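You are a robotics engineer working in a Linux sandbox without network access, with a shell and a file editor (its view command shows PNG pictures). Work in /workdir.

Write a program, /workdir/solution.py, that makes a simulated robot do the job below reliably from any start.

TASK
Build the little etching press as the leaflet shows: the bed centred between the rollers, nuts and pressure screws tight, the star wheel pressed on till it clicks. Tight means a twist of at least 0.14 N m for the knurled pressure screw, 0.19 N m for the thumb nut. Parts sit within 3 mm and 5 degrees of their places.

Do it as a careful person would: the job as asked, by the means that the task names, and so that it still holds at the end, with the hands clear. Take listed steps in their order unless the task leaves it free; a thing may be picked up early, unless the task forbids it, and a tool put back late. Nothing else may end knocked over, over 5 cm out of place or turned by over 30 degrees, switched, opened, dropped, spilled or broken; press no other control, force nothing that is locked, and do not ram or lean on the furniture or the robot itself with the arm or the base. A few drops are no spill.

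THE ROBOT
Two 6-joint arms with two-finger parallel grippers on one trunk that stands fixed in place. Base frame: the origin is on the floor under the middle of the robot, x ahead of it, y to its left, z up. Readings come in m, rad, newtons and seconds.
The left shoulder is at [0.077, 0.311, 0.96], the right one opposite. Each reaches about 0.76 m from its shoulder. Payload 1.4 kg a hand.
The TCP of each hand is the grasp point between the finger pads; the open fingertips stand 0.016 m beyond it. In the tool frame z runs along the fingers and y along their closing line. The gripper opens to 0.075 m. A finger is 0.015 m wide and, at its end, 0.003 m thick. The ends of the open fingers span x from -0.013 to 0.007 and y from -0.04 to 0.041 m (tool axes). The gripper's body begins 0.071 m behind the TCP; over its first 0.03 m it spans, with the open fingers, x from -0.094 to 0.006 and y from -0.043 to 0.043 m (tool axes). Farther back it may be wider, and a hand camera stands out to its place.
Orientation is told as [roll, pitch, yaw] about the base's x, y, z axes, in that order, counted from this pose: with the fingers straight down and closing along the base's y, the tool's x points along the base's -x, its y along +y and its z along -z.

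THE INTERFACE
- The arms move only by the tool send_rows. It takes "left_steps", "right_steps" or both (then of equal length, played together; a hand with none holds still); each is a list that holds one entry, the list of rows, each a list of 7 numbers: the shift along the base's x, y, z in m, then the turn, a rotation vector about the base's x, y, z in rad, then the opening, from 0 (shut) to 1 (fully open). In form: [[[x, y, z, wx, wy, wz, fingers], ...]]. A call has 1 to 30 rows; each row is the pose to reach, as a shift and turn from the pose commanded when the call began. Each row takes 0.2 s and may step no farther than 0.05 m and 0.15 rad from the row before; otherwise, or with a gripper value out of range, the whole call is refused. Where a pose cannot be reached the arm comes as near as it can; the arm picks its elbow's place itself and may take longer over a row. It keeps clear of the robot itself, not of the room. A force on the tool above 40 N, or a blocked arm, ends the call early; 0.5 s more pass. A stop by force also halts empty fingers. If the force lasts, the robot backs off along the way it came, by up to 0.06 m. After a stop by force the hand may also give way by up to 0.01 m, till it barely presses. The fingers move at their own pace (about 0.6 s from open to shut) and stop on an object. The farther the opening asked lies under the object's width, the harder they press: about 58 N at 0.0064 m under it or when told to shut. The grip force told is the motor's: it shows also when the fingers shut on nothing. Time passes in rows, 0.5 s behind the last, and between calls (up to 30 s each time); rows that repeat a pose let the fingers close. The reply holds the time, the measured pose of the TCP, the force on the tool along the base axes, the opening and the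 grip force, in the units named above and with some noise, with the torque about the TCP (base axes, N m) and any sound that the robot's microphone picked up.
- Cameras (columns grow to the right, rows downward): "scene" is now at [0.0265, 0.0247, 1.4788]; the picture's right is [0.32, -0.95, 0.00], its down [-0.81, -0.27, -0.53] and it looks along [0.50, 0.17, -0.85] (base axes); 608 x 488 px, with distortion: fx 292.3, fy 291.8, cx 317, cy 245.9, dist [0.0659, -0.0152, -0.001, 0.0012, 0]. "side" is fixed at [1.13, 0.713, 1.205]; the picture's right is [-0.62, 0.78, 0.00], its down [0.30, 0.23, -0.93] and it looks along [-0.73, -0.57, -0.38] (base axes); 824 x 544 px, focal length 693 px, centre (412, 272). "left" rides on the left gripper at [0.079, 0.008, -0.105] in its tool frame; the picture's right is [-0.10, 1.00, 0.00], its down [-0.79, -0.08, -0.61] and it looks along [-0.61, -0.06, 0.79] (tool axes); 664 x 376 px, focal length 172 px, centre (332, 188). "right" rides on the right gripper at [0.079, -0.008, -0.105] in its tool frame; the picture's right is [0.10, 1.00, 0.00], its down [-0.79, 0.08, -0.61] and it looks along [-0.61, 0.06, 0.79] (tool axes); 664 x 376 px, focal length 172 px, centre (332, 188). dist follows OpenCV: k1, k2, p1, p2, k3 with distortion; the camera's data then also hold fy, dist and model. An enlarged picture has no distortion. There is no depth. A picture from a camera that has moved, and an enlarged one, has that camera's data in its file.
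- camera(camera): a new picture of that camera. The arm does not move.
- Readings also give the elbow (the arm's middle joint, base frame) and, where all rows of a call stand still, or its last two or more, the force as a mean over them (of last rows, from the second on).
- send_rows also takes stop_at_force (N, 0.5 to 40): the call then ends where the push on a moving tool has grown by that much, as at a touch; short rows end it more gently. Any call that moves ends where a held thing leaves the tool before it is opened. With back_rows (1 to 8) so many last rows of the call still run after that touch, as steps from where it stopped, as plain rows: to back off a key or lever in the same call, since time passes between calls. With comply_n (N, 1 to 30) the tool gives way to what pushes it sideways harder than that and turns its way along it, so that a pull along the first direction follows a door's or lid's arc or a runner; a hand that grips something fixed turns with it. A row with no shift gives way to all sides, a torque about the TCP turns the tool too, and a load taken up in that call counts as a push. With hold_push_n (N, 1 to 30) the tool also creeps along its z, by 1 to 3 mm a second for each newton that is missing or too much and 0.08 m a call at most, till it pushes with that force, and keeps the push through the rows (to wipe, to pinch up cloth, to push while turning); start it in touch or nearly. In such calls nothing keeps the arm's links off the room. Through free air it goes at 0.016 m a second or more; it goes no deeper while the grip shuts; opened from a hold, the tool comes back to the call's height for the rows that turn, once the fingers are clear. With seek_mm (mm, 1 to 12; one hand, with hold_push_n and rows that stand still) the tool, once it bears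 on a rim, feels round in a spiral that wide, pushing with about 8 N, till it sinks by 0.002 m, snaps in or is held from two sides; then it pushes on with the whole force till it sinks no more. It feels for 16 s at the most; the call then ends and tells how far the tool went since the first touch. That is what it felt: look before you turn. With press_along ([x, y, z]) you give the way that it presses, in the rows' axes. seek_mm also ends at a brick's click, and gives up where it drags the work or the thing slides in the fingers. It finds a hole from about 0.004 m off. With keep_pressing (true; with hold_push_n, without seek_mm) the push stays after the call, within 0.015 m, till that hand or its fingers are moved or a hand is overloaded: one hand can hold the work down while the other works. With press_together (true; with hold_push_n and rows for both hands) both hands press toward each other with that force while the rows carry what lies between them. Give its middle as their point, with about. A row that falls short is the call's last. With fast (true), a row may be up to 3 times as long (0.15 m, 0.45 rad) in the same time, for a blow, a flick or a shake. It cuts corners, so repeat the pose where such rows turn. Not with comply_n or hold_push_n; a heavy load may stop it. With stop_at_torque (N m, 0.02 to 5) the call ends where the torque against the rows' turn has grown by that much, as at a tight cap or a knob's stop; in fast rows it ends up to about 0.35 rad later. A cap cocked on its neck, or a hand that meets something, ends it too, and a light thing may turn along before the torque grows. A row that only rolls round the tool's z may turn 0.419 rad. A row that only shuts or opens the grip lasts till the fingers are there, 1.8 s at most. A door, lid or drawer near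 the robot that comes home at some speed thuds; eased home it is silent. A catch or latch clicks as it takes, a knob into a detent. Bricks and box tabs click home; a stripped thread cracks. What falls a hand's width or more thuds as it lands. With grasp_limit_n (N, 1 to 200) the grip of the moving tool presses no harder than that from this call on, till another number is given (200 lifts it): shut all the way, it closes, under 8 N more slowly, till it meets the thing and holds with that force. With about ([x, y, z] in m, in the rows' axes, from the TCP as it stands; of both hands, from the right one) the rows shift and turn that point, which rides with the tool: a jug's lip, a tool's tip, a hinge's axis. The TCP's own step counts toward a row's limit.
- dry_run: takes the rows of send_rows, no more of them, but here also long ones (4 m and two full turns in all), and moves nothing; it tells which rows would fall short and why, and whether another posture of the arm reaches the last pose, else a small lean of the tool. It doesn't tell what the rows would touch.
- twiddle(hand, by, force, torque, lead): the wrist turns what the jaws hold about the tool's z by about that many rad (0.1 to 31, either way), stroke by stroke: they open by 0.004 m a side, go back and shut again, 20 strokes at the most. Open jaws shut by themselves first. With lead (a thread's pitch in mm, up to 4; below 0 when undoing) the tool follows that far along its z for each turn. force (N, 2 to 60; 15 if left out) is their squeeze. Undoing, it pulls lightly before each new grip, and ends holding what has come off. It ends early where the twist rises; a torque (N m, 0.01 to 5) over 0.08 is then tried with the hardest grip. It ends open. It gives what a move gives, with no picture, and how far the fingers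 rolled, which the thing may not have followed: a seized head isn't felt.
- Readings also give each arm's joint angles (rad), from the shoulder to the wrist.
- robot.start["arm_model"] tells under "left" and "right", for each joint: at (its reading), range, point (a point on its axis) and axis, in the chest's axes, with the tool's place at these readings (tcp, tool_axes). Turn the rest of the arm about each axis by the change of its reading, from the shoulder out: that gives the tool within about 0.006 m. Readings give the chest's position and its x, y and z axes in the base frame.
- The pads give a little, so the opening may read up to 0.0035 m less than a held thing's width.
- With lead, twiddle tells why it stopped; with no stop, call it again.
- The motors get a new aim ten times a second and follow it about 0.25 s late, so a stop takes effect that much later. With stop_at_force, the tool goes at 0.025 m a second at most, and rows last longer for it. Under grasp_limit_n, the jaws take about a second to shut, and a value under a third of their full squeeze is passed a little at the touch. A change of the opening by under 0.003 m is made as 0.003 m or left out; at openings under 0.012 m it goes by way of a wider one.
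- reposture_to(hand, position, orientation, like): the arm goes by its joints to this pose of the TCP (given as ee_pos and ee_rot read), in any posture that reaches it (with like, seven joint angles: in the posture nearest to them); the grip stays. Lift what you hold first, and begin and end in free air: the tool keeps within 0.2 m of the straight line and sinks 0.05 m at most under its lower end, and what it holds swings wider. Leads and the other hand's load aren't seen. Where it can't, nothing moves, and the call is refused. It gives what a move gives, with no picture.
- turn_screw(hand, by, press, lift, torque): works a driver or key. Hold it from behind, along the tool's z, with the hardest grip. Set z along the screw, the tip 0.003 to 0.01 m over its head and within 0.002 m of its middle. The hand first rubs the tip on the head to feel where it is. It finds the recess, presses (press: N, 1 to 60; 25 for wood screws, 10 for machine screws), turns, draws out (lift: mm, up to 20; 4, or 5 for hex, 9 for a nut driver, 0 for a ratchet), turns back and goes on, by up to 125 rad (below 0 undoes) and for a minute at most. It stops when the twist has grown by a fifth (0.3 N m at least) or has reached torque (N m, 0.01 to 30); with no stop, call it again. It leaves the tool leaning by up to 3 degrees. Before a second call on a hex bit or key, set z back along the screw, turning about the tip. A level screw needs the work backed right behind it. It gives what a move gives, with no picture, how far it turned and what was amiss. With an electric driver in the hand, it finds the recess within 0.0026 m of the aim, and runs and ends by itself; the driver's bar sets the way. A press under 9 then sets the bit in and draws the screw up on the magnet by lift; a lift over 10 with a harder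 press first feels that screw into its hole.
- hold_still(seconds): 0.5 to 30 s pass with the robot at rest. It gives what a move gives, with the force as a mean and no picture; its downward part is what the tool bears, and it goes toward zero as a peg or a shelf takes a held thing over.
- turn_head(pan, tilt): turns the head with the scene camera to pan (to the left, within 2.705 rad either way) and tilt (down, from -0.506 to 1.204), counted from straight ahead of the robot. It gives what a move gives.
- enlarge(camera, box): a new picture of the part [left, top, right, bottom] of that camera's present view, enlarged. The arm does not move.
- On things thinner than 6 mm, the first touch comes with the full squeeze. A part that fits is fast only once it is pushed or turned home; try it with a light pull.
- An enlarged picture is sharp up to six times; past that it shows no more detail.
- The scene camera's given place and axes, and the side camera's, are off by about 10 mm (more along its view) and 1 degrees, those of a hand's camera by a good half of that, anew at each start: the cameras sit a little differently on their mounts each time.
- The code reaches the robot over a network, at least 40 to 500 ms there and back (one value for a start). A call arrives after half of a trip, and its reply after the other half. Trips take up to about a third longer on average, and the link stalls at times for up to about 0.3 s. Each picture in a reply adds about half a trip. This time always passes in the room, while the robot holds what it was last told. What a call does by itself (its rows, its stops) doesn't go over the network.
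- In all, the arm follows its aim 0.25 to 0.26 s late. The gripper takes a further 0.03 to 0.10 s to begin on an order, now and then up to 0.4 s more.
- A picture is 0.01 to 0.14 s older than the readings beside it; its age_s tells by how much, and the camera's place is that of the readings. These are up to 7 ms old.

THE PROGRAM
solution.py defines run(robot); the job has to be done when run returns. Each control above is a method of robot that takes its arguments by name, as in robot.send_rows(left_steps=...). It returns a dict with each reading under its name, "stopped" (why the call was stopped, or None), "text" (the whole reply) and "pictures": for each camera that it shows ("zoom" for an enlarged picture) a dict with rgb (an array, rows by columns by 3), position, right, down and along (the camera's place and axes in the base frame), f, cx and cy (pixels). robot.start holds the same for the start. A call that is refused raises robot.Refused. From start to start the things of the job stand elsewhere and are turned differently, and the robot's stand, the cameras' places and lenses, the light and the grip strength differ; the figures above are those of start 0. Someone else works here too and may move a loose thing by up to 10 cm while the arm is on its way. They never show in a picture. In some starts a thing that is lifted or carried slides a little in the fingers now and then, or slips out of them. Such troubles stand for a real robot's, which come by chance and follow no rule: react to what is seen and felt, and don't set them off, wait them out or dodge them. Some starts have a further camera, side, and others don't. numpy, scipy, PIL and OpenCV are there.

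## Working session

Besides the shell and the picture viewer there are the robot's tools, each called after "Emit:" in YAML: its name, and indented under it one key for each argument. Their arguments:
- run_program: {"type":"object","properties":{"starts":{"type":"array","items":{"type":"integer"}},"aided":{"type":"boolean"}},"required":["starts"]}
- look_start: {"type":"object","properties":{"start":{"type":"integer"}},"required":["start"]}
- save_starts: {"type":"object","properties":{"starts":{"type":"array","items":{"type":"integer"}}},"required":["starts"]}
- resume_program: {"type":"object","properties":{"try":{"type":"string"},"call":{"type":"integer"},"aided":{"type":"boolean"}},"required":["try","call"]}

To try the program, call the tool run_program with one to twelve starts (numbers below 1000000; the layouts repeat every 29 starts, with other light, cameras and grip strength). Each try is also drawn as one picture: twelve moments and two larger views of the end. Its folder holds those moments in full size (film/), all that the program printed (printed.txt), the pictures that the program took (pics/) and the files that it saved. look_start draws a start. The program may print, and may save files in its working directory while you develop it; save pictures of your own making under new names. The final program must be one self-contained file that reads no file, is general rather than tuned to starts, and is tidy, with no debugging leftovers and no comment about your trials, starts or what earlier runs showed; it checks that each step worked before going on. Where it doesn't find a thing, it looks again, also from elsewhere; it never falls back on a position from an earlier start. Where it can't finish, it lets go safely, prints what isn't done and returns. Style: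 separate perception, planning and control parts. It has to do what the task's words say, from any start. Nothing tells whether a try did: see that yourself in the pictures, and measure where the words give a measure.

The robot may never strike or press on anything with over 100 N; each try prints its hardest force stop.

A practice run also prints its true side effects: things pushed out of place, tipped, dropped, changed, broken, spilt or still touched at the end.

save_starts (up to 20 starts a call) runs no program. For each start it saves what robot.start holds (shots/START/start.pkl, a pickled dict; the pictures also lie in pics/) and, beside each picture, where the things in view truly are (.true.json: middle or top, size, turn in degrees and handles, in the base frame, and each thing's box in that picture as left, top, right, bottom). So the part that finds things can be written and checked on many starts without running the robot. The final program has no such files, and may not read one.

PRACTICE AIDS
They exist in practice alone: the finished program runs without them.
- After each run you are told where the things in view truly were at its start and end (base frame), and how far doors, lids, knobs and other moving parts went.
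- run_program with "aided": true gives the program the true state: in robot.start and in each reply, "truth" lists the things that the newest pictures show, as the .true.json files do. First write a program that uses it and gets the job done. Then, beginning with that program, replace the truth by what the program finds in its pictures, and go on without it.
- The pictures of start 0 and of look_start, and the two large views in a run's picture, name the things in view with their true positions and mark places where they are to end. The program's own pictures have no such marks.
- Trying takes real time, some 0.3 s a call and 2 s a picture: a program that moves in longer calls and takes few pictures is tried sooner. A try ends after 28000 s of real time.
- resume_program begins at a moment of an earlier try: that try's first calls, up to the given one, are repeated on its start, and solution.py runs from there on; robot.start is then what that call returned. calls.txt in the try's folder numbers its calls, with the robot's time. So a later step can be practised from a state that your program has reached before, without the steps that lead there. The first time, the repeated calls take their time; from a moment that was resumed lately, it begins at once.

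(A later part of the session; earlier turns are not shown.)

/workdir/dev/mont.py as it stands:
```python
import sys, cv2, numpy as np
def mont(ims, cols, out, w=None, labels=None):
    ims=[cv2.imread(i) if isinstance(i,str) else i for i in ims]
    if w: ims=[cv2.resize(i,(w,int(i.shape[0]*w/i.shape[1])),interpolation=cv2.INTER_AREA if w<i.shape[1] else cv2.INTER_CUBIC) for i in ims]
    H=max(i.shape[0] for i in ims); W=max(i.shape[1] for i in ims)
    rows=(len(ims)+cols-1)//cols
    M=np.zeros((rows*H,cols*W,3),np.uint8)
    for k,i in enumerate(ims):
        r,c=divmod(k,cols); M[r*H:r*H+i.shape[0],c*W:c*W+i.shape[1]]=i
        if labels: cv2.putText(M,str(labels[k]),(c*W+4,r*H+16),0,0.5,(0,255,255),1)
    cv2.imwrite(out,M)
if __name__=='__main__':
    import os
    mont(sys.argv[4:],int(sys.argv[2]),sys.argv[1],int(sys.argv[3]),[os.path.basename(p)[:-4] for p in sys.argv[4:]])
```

View /workdir/dev/v/a.png

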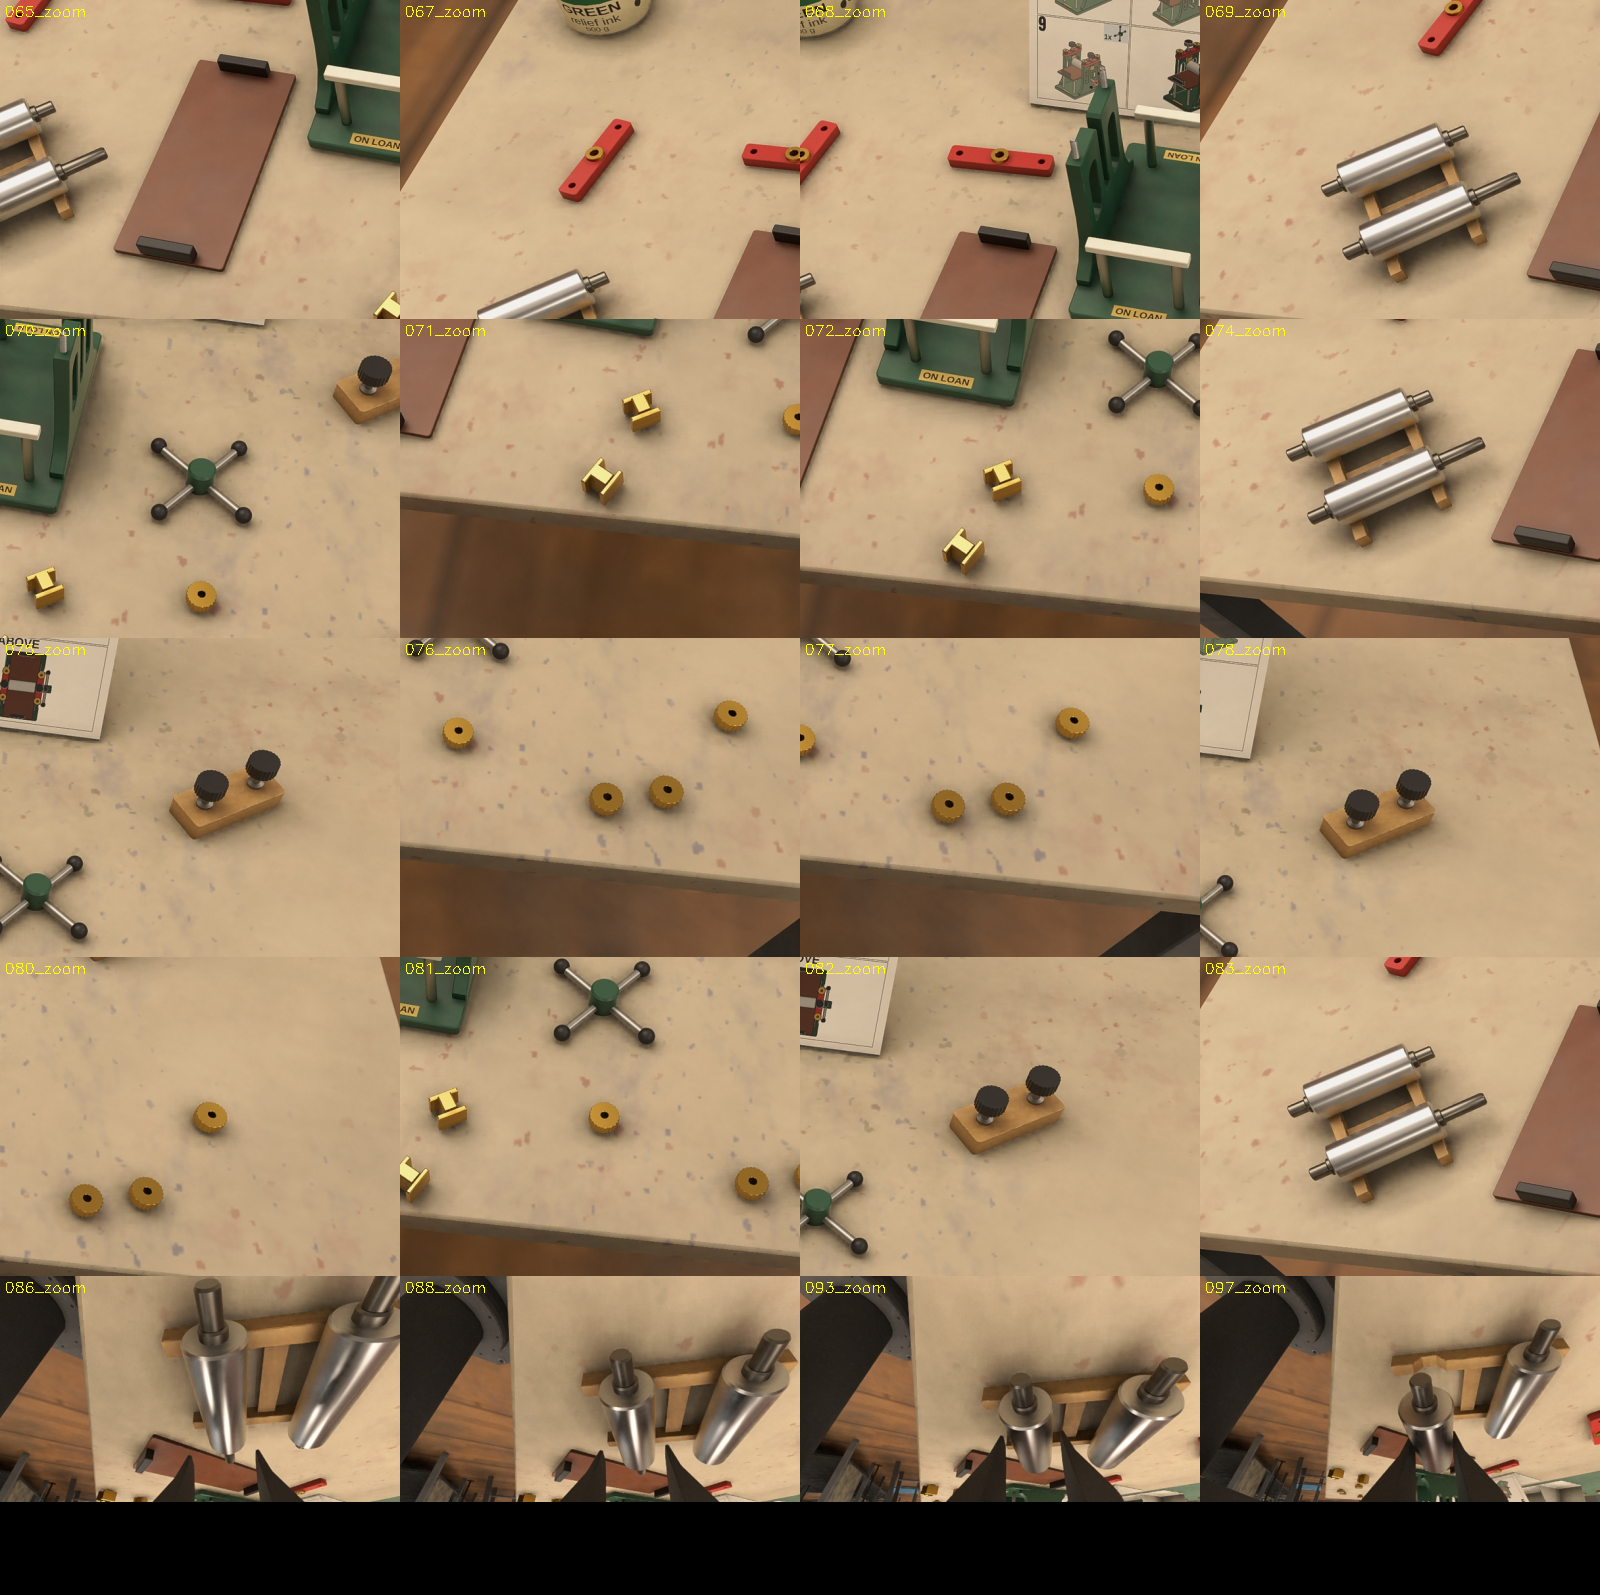

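```bash
cd /workdir; cat src/g_eyes.py
```

```text
# ======================================================================================
# Perception: taking pictures and reading poses from them
# ======================================================================================
SURE, FINGERS_SURE, BEYOND_DOUBT = 0.58, 0.68, 0.72
STAND_NUDGES = ((0.0004, 0.0004, 0, 0.002), (0.008, 0.008, 0.001, 0.05))
GRIP_PLAY = variances([0.003, 0.0005, 0.003], [0.015, 0.08, 0.015])
STUD_PLAY = variances([0.0004, 0.0004, 0.0001], [0.0005] * 3)
LYING_PLAY = variances([0.002] * 3, [0.01, 0.01, 0.03])
LOCAL_PLAY = variances([0.0008] * 3, [0.003] * 3)
AS_LAID_OUT, OTHERWISE = slice(1), slice(1, None)
ROLLERS = DRIVE_ROLLER, PRESSURE_ROLLER
CARRIERS = {HOLDER: (SCREW,), CRADLE: ROLLERS}


class Sighting:
    """A pose in the base frame that a picture bears out; the more edges agree, the more evidence."""

    def __init__(self, kind, rest, at, fit):
        self.kind, self.rest, self.at, self.score, self.evidence = kind, rest, at, fit.score, fit.evidence(0.45)

    def beats(self, other):
        return self.score > other.score + 0.04 and self.evidence > other.evidence + 0.15 * abs(other.evidence) + 12


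def overlapping(kind, at, other, other_at):
    centres = apply(at, solid_balls(kind.solids)[:, :3])
    return Room(0, placed_solids(other, other_at)).gap(centres, 0.0) < 0


def scattered(placed, spread, count):
    """The pose, and poses about it that are evenly drawn from a covariance of twists."""
    steps = np.random.default_rng(0).standard_normal((count, 6)) @ np.linalg.cholesky(spread).T
    return [placed] + [placed @ twist_pose(step) for step in steps]


def as_it_rests(spread, rest):
    """A covariance of twists, given in the table's axes, in those of a part."""
    carry = adjoint(pose(rest.axes.T))
    return carry @ spread @ carry.T


def nearer_and_farther(placed, middle, reach):
    """Poses along the line of sight to a point of a mesh, within reach, that look a little larger or smaller."""
    sight = apply(placed, middle)
    steps = int(reach / (0.025 * norm(sight)))
    return [moved(placed, 0.025 * k * sight) for k in range(-steps, steps + 1) if k]


class Eyes:
    """The three cameras of the robot."""

    def __init__(self, robot, calibration, bench):
        self.robot, self.calibration, self.bench = robot, calibration, bench
        self.lenses = {name: View(robot.start["pictures"][name]) for name in HANDS + ("scene",)}
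        self.table_colours = {}

    def turn_head(self, pan, tilt):
        self.robot.turn_head(pan=pan, tilt=tilt)
        self.lenses["scene"] = View(self.robot.camera(camera="scene")["pictures"]["scene"])

    def shot(self, arm, points=None):
        """A picture from an arm's camera, or with None from the head's, enlarged about the points."""
        name, near = arm.hand if arm else "scene", []
        lens = self.lenses[name]
        if arm:
            mount = self.calibration.mount(name)
            camera = arm.tool @ mount
            near.append(gripper_screen(arm.width).at(inverse(mount)))
            if arm.held:
                near.append(arm.held.kind.mesh.without_edges().at(inverse(mount) @ arm.grip))
        else:
            camera = self.calibration.camera(name, lens.told)
        low, high = np.zeros(2), lens.size
        if points is not None:
            pixels = np.clip(lens.project(apply(inverse(camera), points)), low, high)
            half = np.clip((np.ptp(pixels, axis=0) / lens.size).max() * 0.53, 1 / 12, 0.5) * lens.size
            middle = np.clip((pixels.min(0) + pixels.max(0)) / 2, half, lens.size - half)
            low, high = middle - half, middle + half
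        reply = self.robot.enlarge(camera=name, box=np.r_[low, high].round(1).tolist())
        return Shot(reply["pictures"]["zoom"], name, self.calibration, near)

    def shot_of(self, arm, kind, at, spare=0.01):
        return self.shot(arm, apply(at, kind.bounds + spare * np.sign(kind.bounds - kind.middle)))

    def track(self, shot, mesh, predict, play, screen, sure=SURE):
        """Fits a mesh where the calibration expects it, and lets the calibration learn from the fit."""
        placed, _, spread = self.calibration.foresee(predict, play)
        prior = placed, np.linalg.inv(spread)
        doubt = math.sqrt(np.trace(spread[:3, :3]))
        fit = refine(shot, mesh, placed, screen, (6, 4, 3, 2, 1.5), prior) if doubt < 0.004 else Fit(placed)
        if fit.score < sure + 0.1:
            guesses = scattered(placed, spread, 4 if doubt < 0.004 else 24)
            guesses += nearer_and_farther(placed, mesh.ends.mean((0, 1)), 2.5 * doubt)
            other = search(shot, mesh, guesses, 0.004 + 2 * doubt, screen, lambda _: prior)
            fit = max(fit, other, key=lambda f: f.score)
        if fit.score >= sure:
            self.calibration.absorb(predict, play, fit)
        return fit

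    def track_stand(self, shot):
        """The stand's pose as this camera sees it from here, or None."""
        cal = self.calibration
        self.table_colours.setdefault(shot.name, ground_colour(shot.rgb.reshape(-1, 3)))
        fit = self.track(shot, self.bench.press().mesh,
                         lambda state: inverse(cal.camera(shot.name, shot.told, state)) @ cal.stand(state),
                         CAMERA_PLAY["scene" if shot.name == "scene" else "hand"],
                         shot.screen(self.bench, STAND, cal.stand(), [STAND] + self.bench.fitted()))
        shot.camera = cal.camera(shot.name, shot.told)
        return shot.camera @ fit.placed if fit.score >= SURE else None

    def follow_stand(self, arm):
        """Like track_stand, for a stand that may have been nudged since it was last seen."""
        for nudge in STAND_NUDGES:
            self.calibration.doubt_stand(nudge)
            stand = self.track_stand(self.shot_of(arm, STAND, self.bench.stand, 0.01 + nudge[0]))
            if stand is not None:
                return stand
        return None

    def track_fingers(self, arm):
        """Learns where the hand's camera sits from how it sees the fingers."""
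        cal, reach = self.calibration, arm.width / 2 + 0.022
        corners = itertools.product((-0.045, 0.02), (-reach, reach), (-0.04, 0.025))
        shot = self.shot(arm, apply(arm.tool, list(corners)))
        fit = self.track(shot, fingers_mesh(arm.width), lambda state: inverse(cal.mount(arm.hand, state)),
                         FINGER_PLAY, None, FINGERS_SURE)
        return fit.score >= FINGERS_SURE

    def lying(self, shot, kind, rest, guesses, radius, without=(), height_doubt=0.002):
        """The best sighting of a part that rests in a given way, about radius from one of the guesses."""
        back, height = inverse(shot.camera), guesses[0][2, 3]
        belief = np.linalg.inv(as_it_rests(variances([0.03, 0.03, height_doubt], [0.015, 0.015, 0.3]), rest))

        def level(placed):
            place = shot.cast(shot.project(placed[:3, 3]), height)
            return back @ rest.levelled(pose((shot.camera @ placed)[:3, :3], place)), belief

        screen = shot.screen(self.bench, kind, guesses[0], without)
        fit = search(shot, kind.mesh, [back @ g for g in guesses], radius, screen, level)
        at = rest.levelled(shot.camera @ fit.placed)
        return Sighting(kind, rest, at, fit if abs(at[2, 3] - height) < 0.006 + 2.5 * height_doubt else Fit(fit.placed))

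    def around(self, shot, kind, rest, pixel, table, radius, without=(), height_doubt=0.002):
        """The best sighting, at any yaw, of a part whose patch is about a pixel."""
        x, y, _ = shot.cast(pixel, table + rest.height)
        return self.lying(shot, kind, rest, rest.poses((x, y, table)), radius, without, height_doubt)

    def reconsider(self, shot, sighting, spot, radius, without=()):
        """The sighting or, if that is doubtful, a clearly better one of the part as it lies in any way at a spot."""
        kind = sighting.kind
        if sighting.score > BEYOND_DOUBT or spot[2] > self.bench.table + 0.07:
            return sighting
        others = [self.around(shot, kind, rest, shot.pixels(spot), self.bench.table, radius, without, 0.003)
                  for rest in kind.rests]
        return max((s for s in others if s.beats(sighting)), key=lambda s: s.evidence, default=sighting)

    def which_way_up(self, shot, sighting, without=()):
        """A nut on its head differs from an upright one only in its collar, so both are tried at the same place."""
        if sighting.rest is not NUT.rests[0]:
            return sighting
        pixel = shot.pixels(apply(sighting.at, NUT.spot))
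        other = self.around(shot, NUT, NUT.rests[-1], pixel, self.bench.table, 0.004, without, 0.003)
        return other if other.score > sighting.score - 0.05 and other.evidence > sighting.evidence + 5 else sighting

    def relocate(self, arm, thing, radius=0.015):
        """Looks for a loose part about where it is believed to be; tells whether it is there."""
        kind, rest, shot = thing.kind, thing.rest, self.shot_of(arm, thing.kind, thing.at, radius)
        guesses = [turned_about(rest.levelled(thing.at), thing.at[:3, 3], yaw * DEG * EZ) for yaw in (0, -5, 5)]
        guesses, away = guesses[:len(rest.yaws)], unit((thing.at - shot.camera)[:3, 3] * [1, 1, 0])
        sighting = self.lying(shot, kind, rest, guesses, radius, [thing], 0.003)
        for far in np.array([1, -1, 2, -2, 3, -3, 4, -4]) * 0.005 if arm else ():
            if sighting.score < BEYOND_DOUBT:
                other = self.lying(shot, kind, rest, moved(np.array(guesses), far * away), radius, [thing], 0.003)
                sighting = other if other.beats(sighting) else sighting
        sighting = self.reconsider(shot, sighting, apply(thing.at, kind.spot), radius, [thing])
        sighting = self.which_way_up(shot, sighting, [thing])
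        found = sighting.score >= SURE and not self.crowded(sighting, [thing, STAND] + self.bench.fitted())
        if found:
            thing.at, thing.rest = sighting.at, sighting.rest
        return found

    def crowded(self, sighting, without=()):
        """Whether a sighting is where another thing is known to be."""
        return any(kind not in CARRIERS and overlapping(sighting.kind, sighting.at, kind, at)
                   for kind, at in self.bench.placed(without))

    def confirm(self, arm, thing):
        """Measures anew a loose part whose place is well known; tells whether it was seen just there."""
        kind, shot = thing.kind, self.shot_of(arm, thing.kind, thing.at)
        at = self.closely(shot, kind.mesh, thing.at, as_it_rests(LYING_PLAY, thing.rest),
                          shot.screen(self.bench, kind, thing.at, [thing]), 0.004)
        if at is None or apart(at, thing.at)[0] > 0.006:
            return False
        thing.at = thing.rest.levelled(at)
        return True

    def closely(self, shot, mesh, at, spread, screen, radius):
        """The pose of a mesh that is known to within a covariance, or to within radius if that fails."""
        placed = inverse(shot.camera) @ at
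        fit = refine(shot, mesh, placed, screen, (8, 6, 4, 3, 2, 1.5, 1.5), (placed, np.linalg.inv(spread)))
        for good, width, count in ((SURE + 0.12, 1, 12), (SURE + 0.02, 3, 80)):
            if fit.score < good:
                prior, guesses = (placed, np.linalg.inv(4 * width * spread)), scattered(placed, width * spread, count)
                other = search(shot, mesh, guesses, radius, screen, lambda _: prior, 2 + width)
                fit = other if other.score > fit.score + 0.03 and other.evidence() > 1.1 * fit.evidence() else fit
        return shot.camera @ fit.placed if fit.score >= SURE - 0.08 else None

    def coloured(self, shot, kind, at):
        """Whether the picture has a kind's colour where the bulk of such a part would be."""
        frame, half, grown = kind.solids[0]
        grid = np.array(list(itertools.product(np.linspace(-0.6, 0.6, 5), repeat=3))) * (half + [grown, grown, 0])
        u, v = np.clip(shot.pixels(apply(at @ frame, grid)), 0, shot.size - 1).astype(int).T
        share = colour_masks(shot.rgb, self.table_colours[shot.name])[kind.patch[0]][v, u].mean()
        log('colour', kind.name, float(share), np.median(shot.rgb[v, u], 0), self.table_colours[shot.name])
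        return share > 0.3

    def in_hand(self, arm, shot):
        """Measures anew how the held part sits in the hand; tells whether it was seen there."""
        kind, tool = arm.held.kind, shot.camera @ inverse(self.calibration.mount(arm.hand))
        grip = kind.squared(arm.grip)
        carry = adjoint(inverse(grip) @ shift(*PINCH))
        spread = carry @ GRIP_PLAY @ carry.T + variances(np.zeros(5), [0.05 * (kind is WHEEL)])
        meshes = shot.near[:1] + self.bench.screen(shot.camera, apply(tool @ grip, kind.middle), kind.radius)
        at = self.closely(shot, kind.mesh, tool @ grip, spread, join(*meshes), 0.012)
        if at is not None:
            arm.grip = kind.nearest(inverse(tool) @ at, arm.grip)
        return at is not None

    def stand_nearby(self, shot, at, without=()):
        """The stand's pose from a close picture of a piece of it and a pose that is nearly right, or None."""
        focus = apply(shot.camera, 0.15 * unit(shot.rays(shot.size / 2)))
        carry = adjoint(inverse(at) @ pose(position=focus))
        screen = shot.screen(self.bench, STAND, at, [STAND] + self.bench.fitted())
        return self.closely(shot, self.bench.press(without).mesh, at, carry @ LOCAL_PLAY @ carry.T, screen, 0.004)

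    def studs(self, shot, at):
        """The stand's pose freed of the little play that the bridges have on the studs."""
        placed = inverse(shot.camera) @ at
        fit = refine(shot, STAND.mesh, placed, shot.screen(self.bench, STAND, at, [STAND]), (4, 3, 2, 1.5),
                     (placed, np.linalg.inv(STUD_PLAY)))
        log('studs', fit.score, fit.count, (pose_twist(inverse(placed) @ fit.placed) * 1000).round(2))
        return shot.camera @ fit.placed if fit.score >= SURE else at

    def candidates(self, shot, kinds, rests, without=(), height_doubt=0.002):
        """For each patch of a fitting colour and size, the sightings of the kinds in a slice of their rests."""
        patches, found = shot.patches(self.bench.table), []
        for kind in kinds:
            colour, least, most = kind.patch
            for (pixel, area), rest in itertools.product(patches.get(colour, ()), kind.rests[rests]):
                if least < area * 1e6 < most:
                    found.append(self.around(shot, kind, rest, pixel, self.bench.table, 0.008 + 0.35 * kind.radius,
                                             without, height_doubt))
        return [s for s in found if s.score > SURE - 0.1]

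    def overview(self):
        """Three pictures from the head that cover what the arms reach."""
        return [self.shot(None, [(x, y + side, self.bench.table) for x in (0.22, 0.85) for side in (-0.24, 0.24)])
                for y in (0.07, -0.33, 0.47)]

    def find_stand(self):
        """Looks from the head for the bare stand, by its colour; tells whether it was found."""
        for shot in self.overview():
            found = self.candidates(shot, [STAND], AS_LAID_OUT, [STAND], 0.03)
            for sighting in sorted(found, key=lambda s: -s.evidence)[:1]:
                self.calibration.doubt_stand([0.02, 0.02, 0.03, 0.05], sighting.at)
                if self.track_stand(self.shot_of(None, STAND, sighting.at, 0.02)) is not None:
                    return True
        return False

    def find_stand_again(self):
        """Looks from the head for the stand all about its last place; tells whether it was found."""
        bench = self.bench
        guesses = [bench.stand @ pose(rot_z(yaw * DEG)) for yaw in range(-36, 37, 6)]
        sighting = self.lying(self.shot_of(None, STAND, bench.stand, 0.1), bench.press(), STAND.rests[0], guesses, 0.11,
                              [STAND] + bench.fitted())
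        if sighting.score > SURE - 0.1:
            self.calibration.doubt_stand([0.005, 0.005, 0, 0.02], sighting.at)
        return self.track_stand(self.shot_of(None, STAND, bench.stand, 0.02)) is not None

    def drop_moved(self, shots):
        """Takes off the bench the loose parts that the pictures show to be gone from their places."""
        for thing in [t for kind in PARTS for t in self.bench.loose(kind) if not t.carried]:
            middle = apply(thing.at, thing.kind.middle)
            shot = min(shots, key=lambda s: np.abs(s.pixels(middle) / s.size - 0.5).max())
            placed, mesh = inverse(shot.camera) @ thing.at, thing.kind.mesh
            screen = shot.screen(self.bench, thing.kind, thing.at, [thing])
            in_sight = len(Outline(shot, mesh, placed, screen)) > 0.6 * len(Outline(shot, mesh, placed))
            if in_sight and self.lying(shot, thing.kind, thing.rest, [thing.at], 0.008, [thing]).score < SURE \
                    and not self.relocate(None, thing):
                self.bench.things.remove(thing)

    def add_missing(self, arm, shots):
        """Puts on the bench those parts in the pictures that it lacks, each after a closer look."""
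        bench = self.bench
        for rests in (AS_LAID_OUT, OTHERWISE):
            if not bench.lacking():
                return
            found, looked = [s for shot in shots for s in self.candidates(shot, bench.lacking(), rests)], []
            for sighting in sorted(found, key=lambda s: -s.evidence):
                kind, spot = sighting.kind, apply(sighting.at, sighting.kind.spot)
                if kind not in bench.lacking() or self.crowded(sighting) \
                        or any(patch == kind.patch and norm(spot - other) < 0.008 for patch, other in looked):
                    continue
                looked.append((kind.patch, spot))
                best = self.identify(self.shot_of(arm, kind, sighting.at), kind.patch, spot)
                if best.score >= SURE and best.kind in bench.lacking() and not self.crowded(best):
                    bench.things.append(Thing(best.kind, best.at, rest=best.rest))
                    log('ADDED', best.kind.name, best.at[:3, 3] * 1000, best.rest.turn / DEG, best.score)

    def identify(self, shot, patch, spot):
        """The best sighting at a spot of any of the parts that show such a patch."""
        kinds = [kind for kind in PARTS if kind.patch == patch]
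        rivals = [self.around(shot, kind, kind.rests[0], shot.pixels(spot), self.bench.table, 0.012) for kind in kinds]
        if max(rival.score for rival in rivals) < BEYOND_DOUBT:
            rivals = [self.reconsider(shot, rival, spot, 0.012) for rival in rivals]
        best = max(rivals, key=lambda s: s.evidence)
        return self.which_roller(shot, best) if best.kind in ROLLERS else self.which_way_up(shot, best)

    def which_roller(self, shot, sighting):
        """The rollers differ only in one end of the shaft, so each is tried either way round at the same place."""
        way = sighting.kind.rests.index(sighting.rest)
        rivals = [self.lying(shot, kind, kind.rests[way], [sighting.at @ turn], 0.004)
                  for kind in ROLLERS for turn in turns(2)]
        log('which', [round(s.evidence) for s in rivals])
        return max(rivals, key=lambda s: s.evidence)

    def in_seat(self, arm, seat):
        """How far from a seat, along the way there, a part is seen to be in it; or None."""
        kind, stand = seat.kind, self.follow_stand(arm)
        if stand is None:
            return None
        at = stand @ moved(seat.at, 0.003 * seat.out)
        shot = self.shot_of(arm, kind, at)
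        placed, spread = inverse(shot.camera) @ at, variances([0.002 + 0.01 * (kind is BED), 0.002, 0.004], [0.02] * 3)
        fit = search(shot, kind.mesh, scattered(placed, spread, 12), 0.01, shot.screen(self.bench, kind, at, ()),
                     lambda _: (placed, np.linalg.inv(spread)))
        seen = shot.camera @ fit.placed
        log('in seat', kind.name, shot.name, fit.score, fit.count, (pose_twist(inverse(at) @ seen) * 1000).round(1))
        if fit.score < SURE or fit.evidence(0.45) < 12 or not (kind in ROLLERS or self.coloured(shot, kind, seen)):
            return None
        return (inverse(stand) @ seen - seat.at)[:3, 3] @ seat.out

    def add_carriers(self):
        """Puts the holder under the screws and the cradle under the rollers, where each pair is laid out."""
        for carrier, kinds in CARRIERS.items():
            pair = [t.at[:3, 3] for kind in kinds for t in self.bench.loose(kind)]
            if len(pair) == 2 and norm(pair[0] - pair[1]) < 0.09:
                self.bench.things = [t for t in self.bench.things if t.kind is not carrier]
                (x, y, _), (dx, dy, _) = (pair[0] + pair[1]) / 2, pair[0] - pair[1]
                at = flat_pose(x, y, self.bench.table, math.atan2(dy, dx))
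                guesses = [at @ pose(rot_z(yaw * DEG)) for yaw in (0, -7, 7)]
                sighting = self.lying(self.shot_of(None, carrier, at), carrier, carrier.rests[0], guesses, 0.01)
                self.bench.things.append(Thing(carrier, sighting.at if sighting.score > SURE - 0.1 else at))
```

```bash
cd /workdir; P=runs/062_start187/pics; python dev/mont.py dev/v/a.png 4 400 $(for i in 101 102 120 121 138 139 1315 1321 1322 1329 1335 1365 1366 1367 1378 1379 1390 1392 1399 1400; do echo $P/${i}_zoom.png; done); grep -n -A12 "^def roller_mesh" src/c_parts.py;  grep -n -A14 "^def wheel_mesh" src/c_parts.py; sed -n 40,85p src/i_plans.py
```

```text
17:def roller_mesh(end):
18-    return lathe([(5, -end), (5.8, 0.8 - end), (5.8, -50.1), (7.8, -50.1), (7.8, -45), (18, -45), (18, 45), (7.8, 45),
19-                  (7.8, 50.1), (5.8, 50.1), (5.8, 65.2), (5, 66)], 28).at(Z_TO_Y)
20-
21-
22-def bed_mesh():
23-    handle = prism(rectangle(5, 25, 1.5, 1), 5, 21.7, 1).at(mm(104))
24-    return join(prism(rectangle(110, 50.5, 3), 0, 5), handle, handle.at(HALF_TURN))
25-
26-
27-def block_mesh():
28-    side = [(4.75, 0), (6.05, 1.25), (6.05, 26.75), (4.75, 28)]
29-    web = prism(side + [(-x, z) for x, z in side[::-1]], -7.5, 7.5).at(UPRIGHT)
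50:def wheel_mesh():
51-    spoke = join(lathe([(3.5, 12), (3.5, 50.5)], 12).at(Z_TO_X), ball(7.75).at(mm(54.5))).at(mm(0, 0, 7.5))
52-    return join(lathe([(13, 0.5), (13, 25), (11, 27)], 24), *(spoke.at(m) for m in turns(4)))
53-
54-
55-def cradle_mesh():
56-    top = [(70, 14), (50, 14), (38, 2), (26, 14)]
57-    rail = prism([(70, 0)] + top + [(-x, z) for x, z in top[::-1]] + [(-70, 0)], -5, 5).at(mm(0, 36) @ UPRIGHT)
58-    return join(rail, rail.at(HALF_TURN), prism(rectangle(10, 31), 0, 6))
59-
60-
61-def fingers_mesh(width):
62-    stations = ((-61.5, -90.4, 21.6), (-52.6, -88.4, 20.7), (-46.6, -70.9, 18.9), (-38.6, -52.4, 16),
63-                (-28.6, -44.2, 12.4), (-18.6, -35.8, 8.7), (-8.6, -27.3, 5.9), (1.4, -18.8, 4.9),
64-                (11.9, -6.1, 3.6), (13.4, -3.7, 2.6))
    """Some of the postures that differ most, in an order that makes for short ways from the start."""
    spans = np.linalg.norm(postures[:, None] - postures, axis=2)
    chosen = [int(spans.mean(1).argmin())]
    while len(chosen) < min(count, len(postures)):
        chosen.append(int(spans[chosen].min(0).argmax()))
    tours = ([start] + [postures[k] for k in order] for order in itertools.permutations(chosen))
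    return min(tours, key=lambda tour: np.abs(np.diff(tour, axis=0)).max(1).sum())[1:]


class Seat:
    """A part's place in the stand's frame, and the straight way there along the part's own z.

    way: how far out (mm) that way begins, where the part may first touch, and where the fit gets close.
    slack: the shifts (mm) and turns (degrees), in the stand's axes, that may stay when it sets out.
    fall: how far it may be left to slide down by itself where the hand can't follow."""

    def __init__(self, kind, at, way, slack, fall=0):
        self.kind, self.at, self.slack, self.out = kind, at, slack, at[:3, 2]
        self.upright = self.out[2] > 0.5
        self.hover, self.entry, self.throat, self.fall = np.r_[way, fall] / 1000


ROLLER_SLACK = (0.7, 0.6, 2), (0.8, 20, 0.6)
THREAD_SLACK = (0.4, 0.4, 1.5), (1.2, 1.2, 20)
BED_SEAT = Seat(BED, mm(0, 0, 89.7), (88, 60, 59), ((1, 0.5, 2), (1.5, 0.8, 0.35)))
LEFT_SCREW, RIGHT_SCREW = (Seat(SCREW, mm(0, y, 148.3), (27, 17.7, 17), THREAD_SLACK) for y in (59, -59))
LEAFLET = (
    [Seat(DRIVE_ROLLER, mm(0, 0, 71.7), (97, 86, 77), ROLLER_SLACK, fall=12)],
    [BED_SEAT],
    [Seat(PRESSURE_ROLLER, mm(0, 0, 113.6), (55, 44, 35), ROLLER_SLACK)],
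    [Seat(BLOCK, mm(0, y, 119.5), (40, 30.2, 24.5), ((0.6, 0.6, 2), (2, 2, 2))) for y in (59, -59)],
    [Seat(BRIDGE, mm(0, y, 150), (32, 20, 19.3), ((0.45, 0.45, 1.5), (2, 1, 0.5))) for y in (59, -59)],
    [Seat(NUT, mm(44, y, 161.8), (20, 9, 8), THREAD_SLACK) for y in (59, -59)],
    [Seat(NUT, mm(-44, y, 161.8), (20, 9, 8), THREAD_SLACK) for y in (59, -59)],
    [LEFT_SCREW],
    [RIGHT_SCREW],
    [Seat(WHEEL, mm(0, -70, 71.7) @ UPRIGHT, (32, 20.3, 19.5), ((0.5, 1.5, 0.5), (1.5, 20, 1.5)))])
SEATS_OF = {kind: [seat for seats in LEAFLET for seat in seats if seat.kind is kind] for kind in PARTS}
SMALL_PARTS = BLOCK, BRIDGE, NUT, WHEEL
PICK_HOVER, TURN_HOVER = 0.04, 0.022
RELEASE_SPARE, TURN_SPARE = 0.008, 0.012
FEASIBLE, BLIND_EASE = 0.15, 0.25
RIGHTING_TURN, ODD_RIGHTING_TURNS = 76, {BRIDGE.rests[1]: 52, WHEEL.rests[1]: 115}
BRACE_POINT, FINGERTIP = np.array([0, 0.066, 0.048]), np.array([0.001, 0, 0.0145])
```

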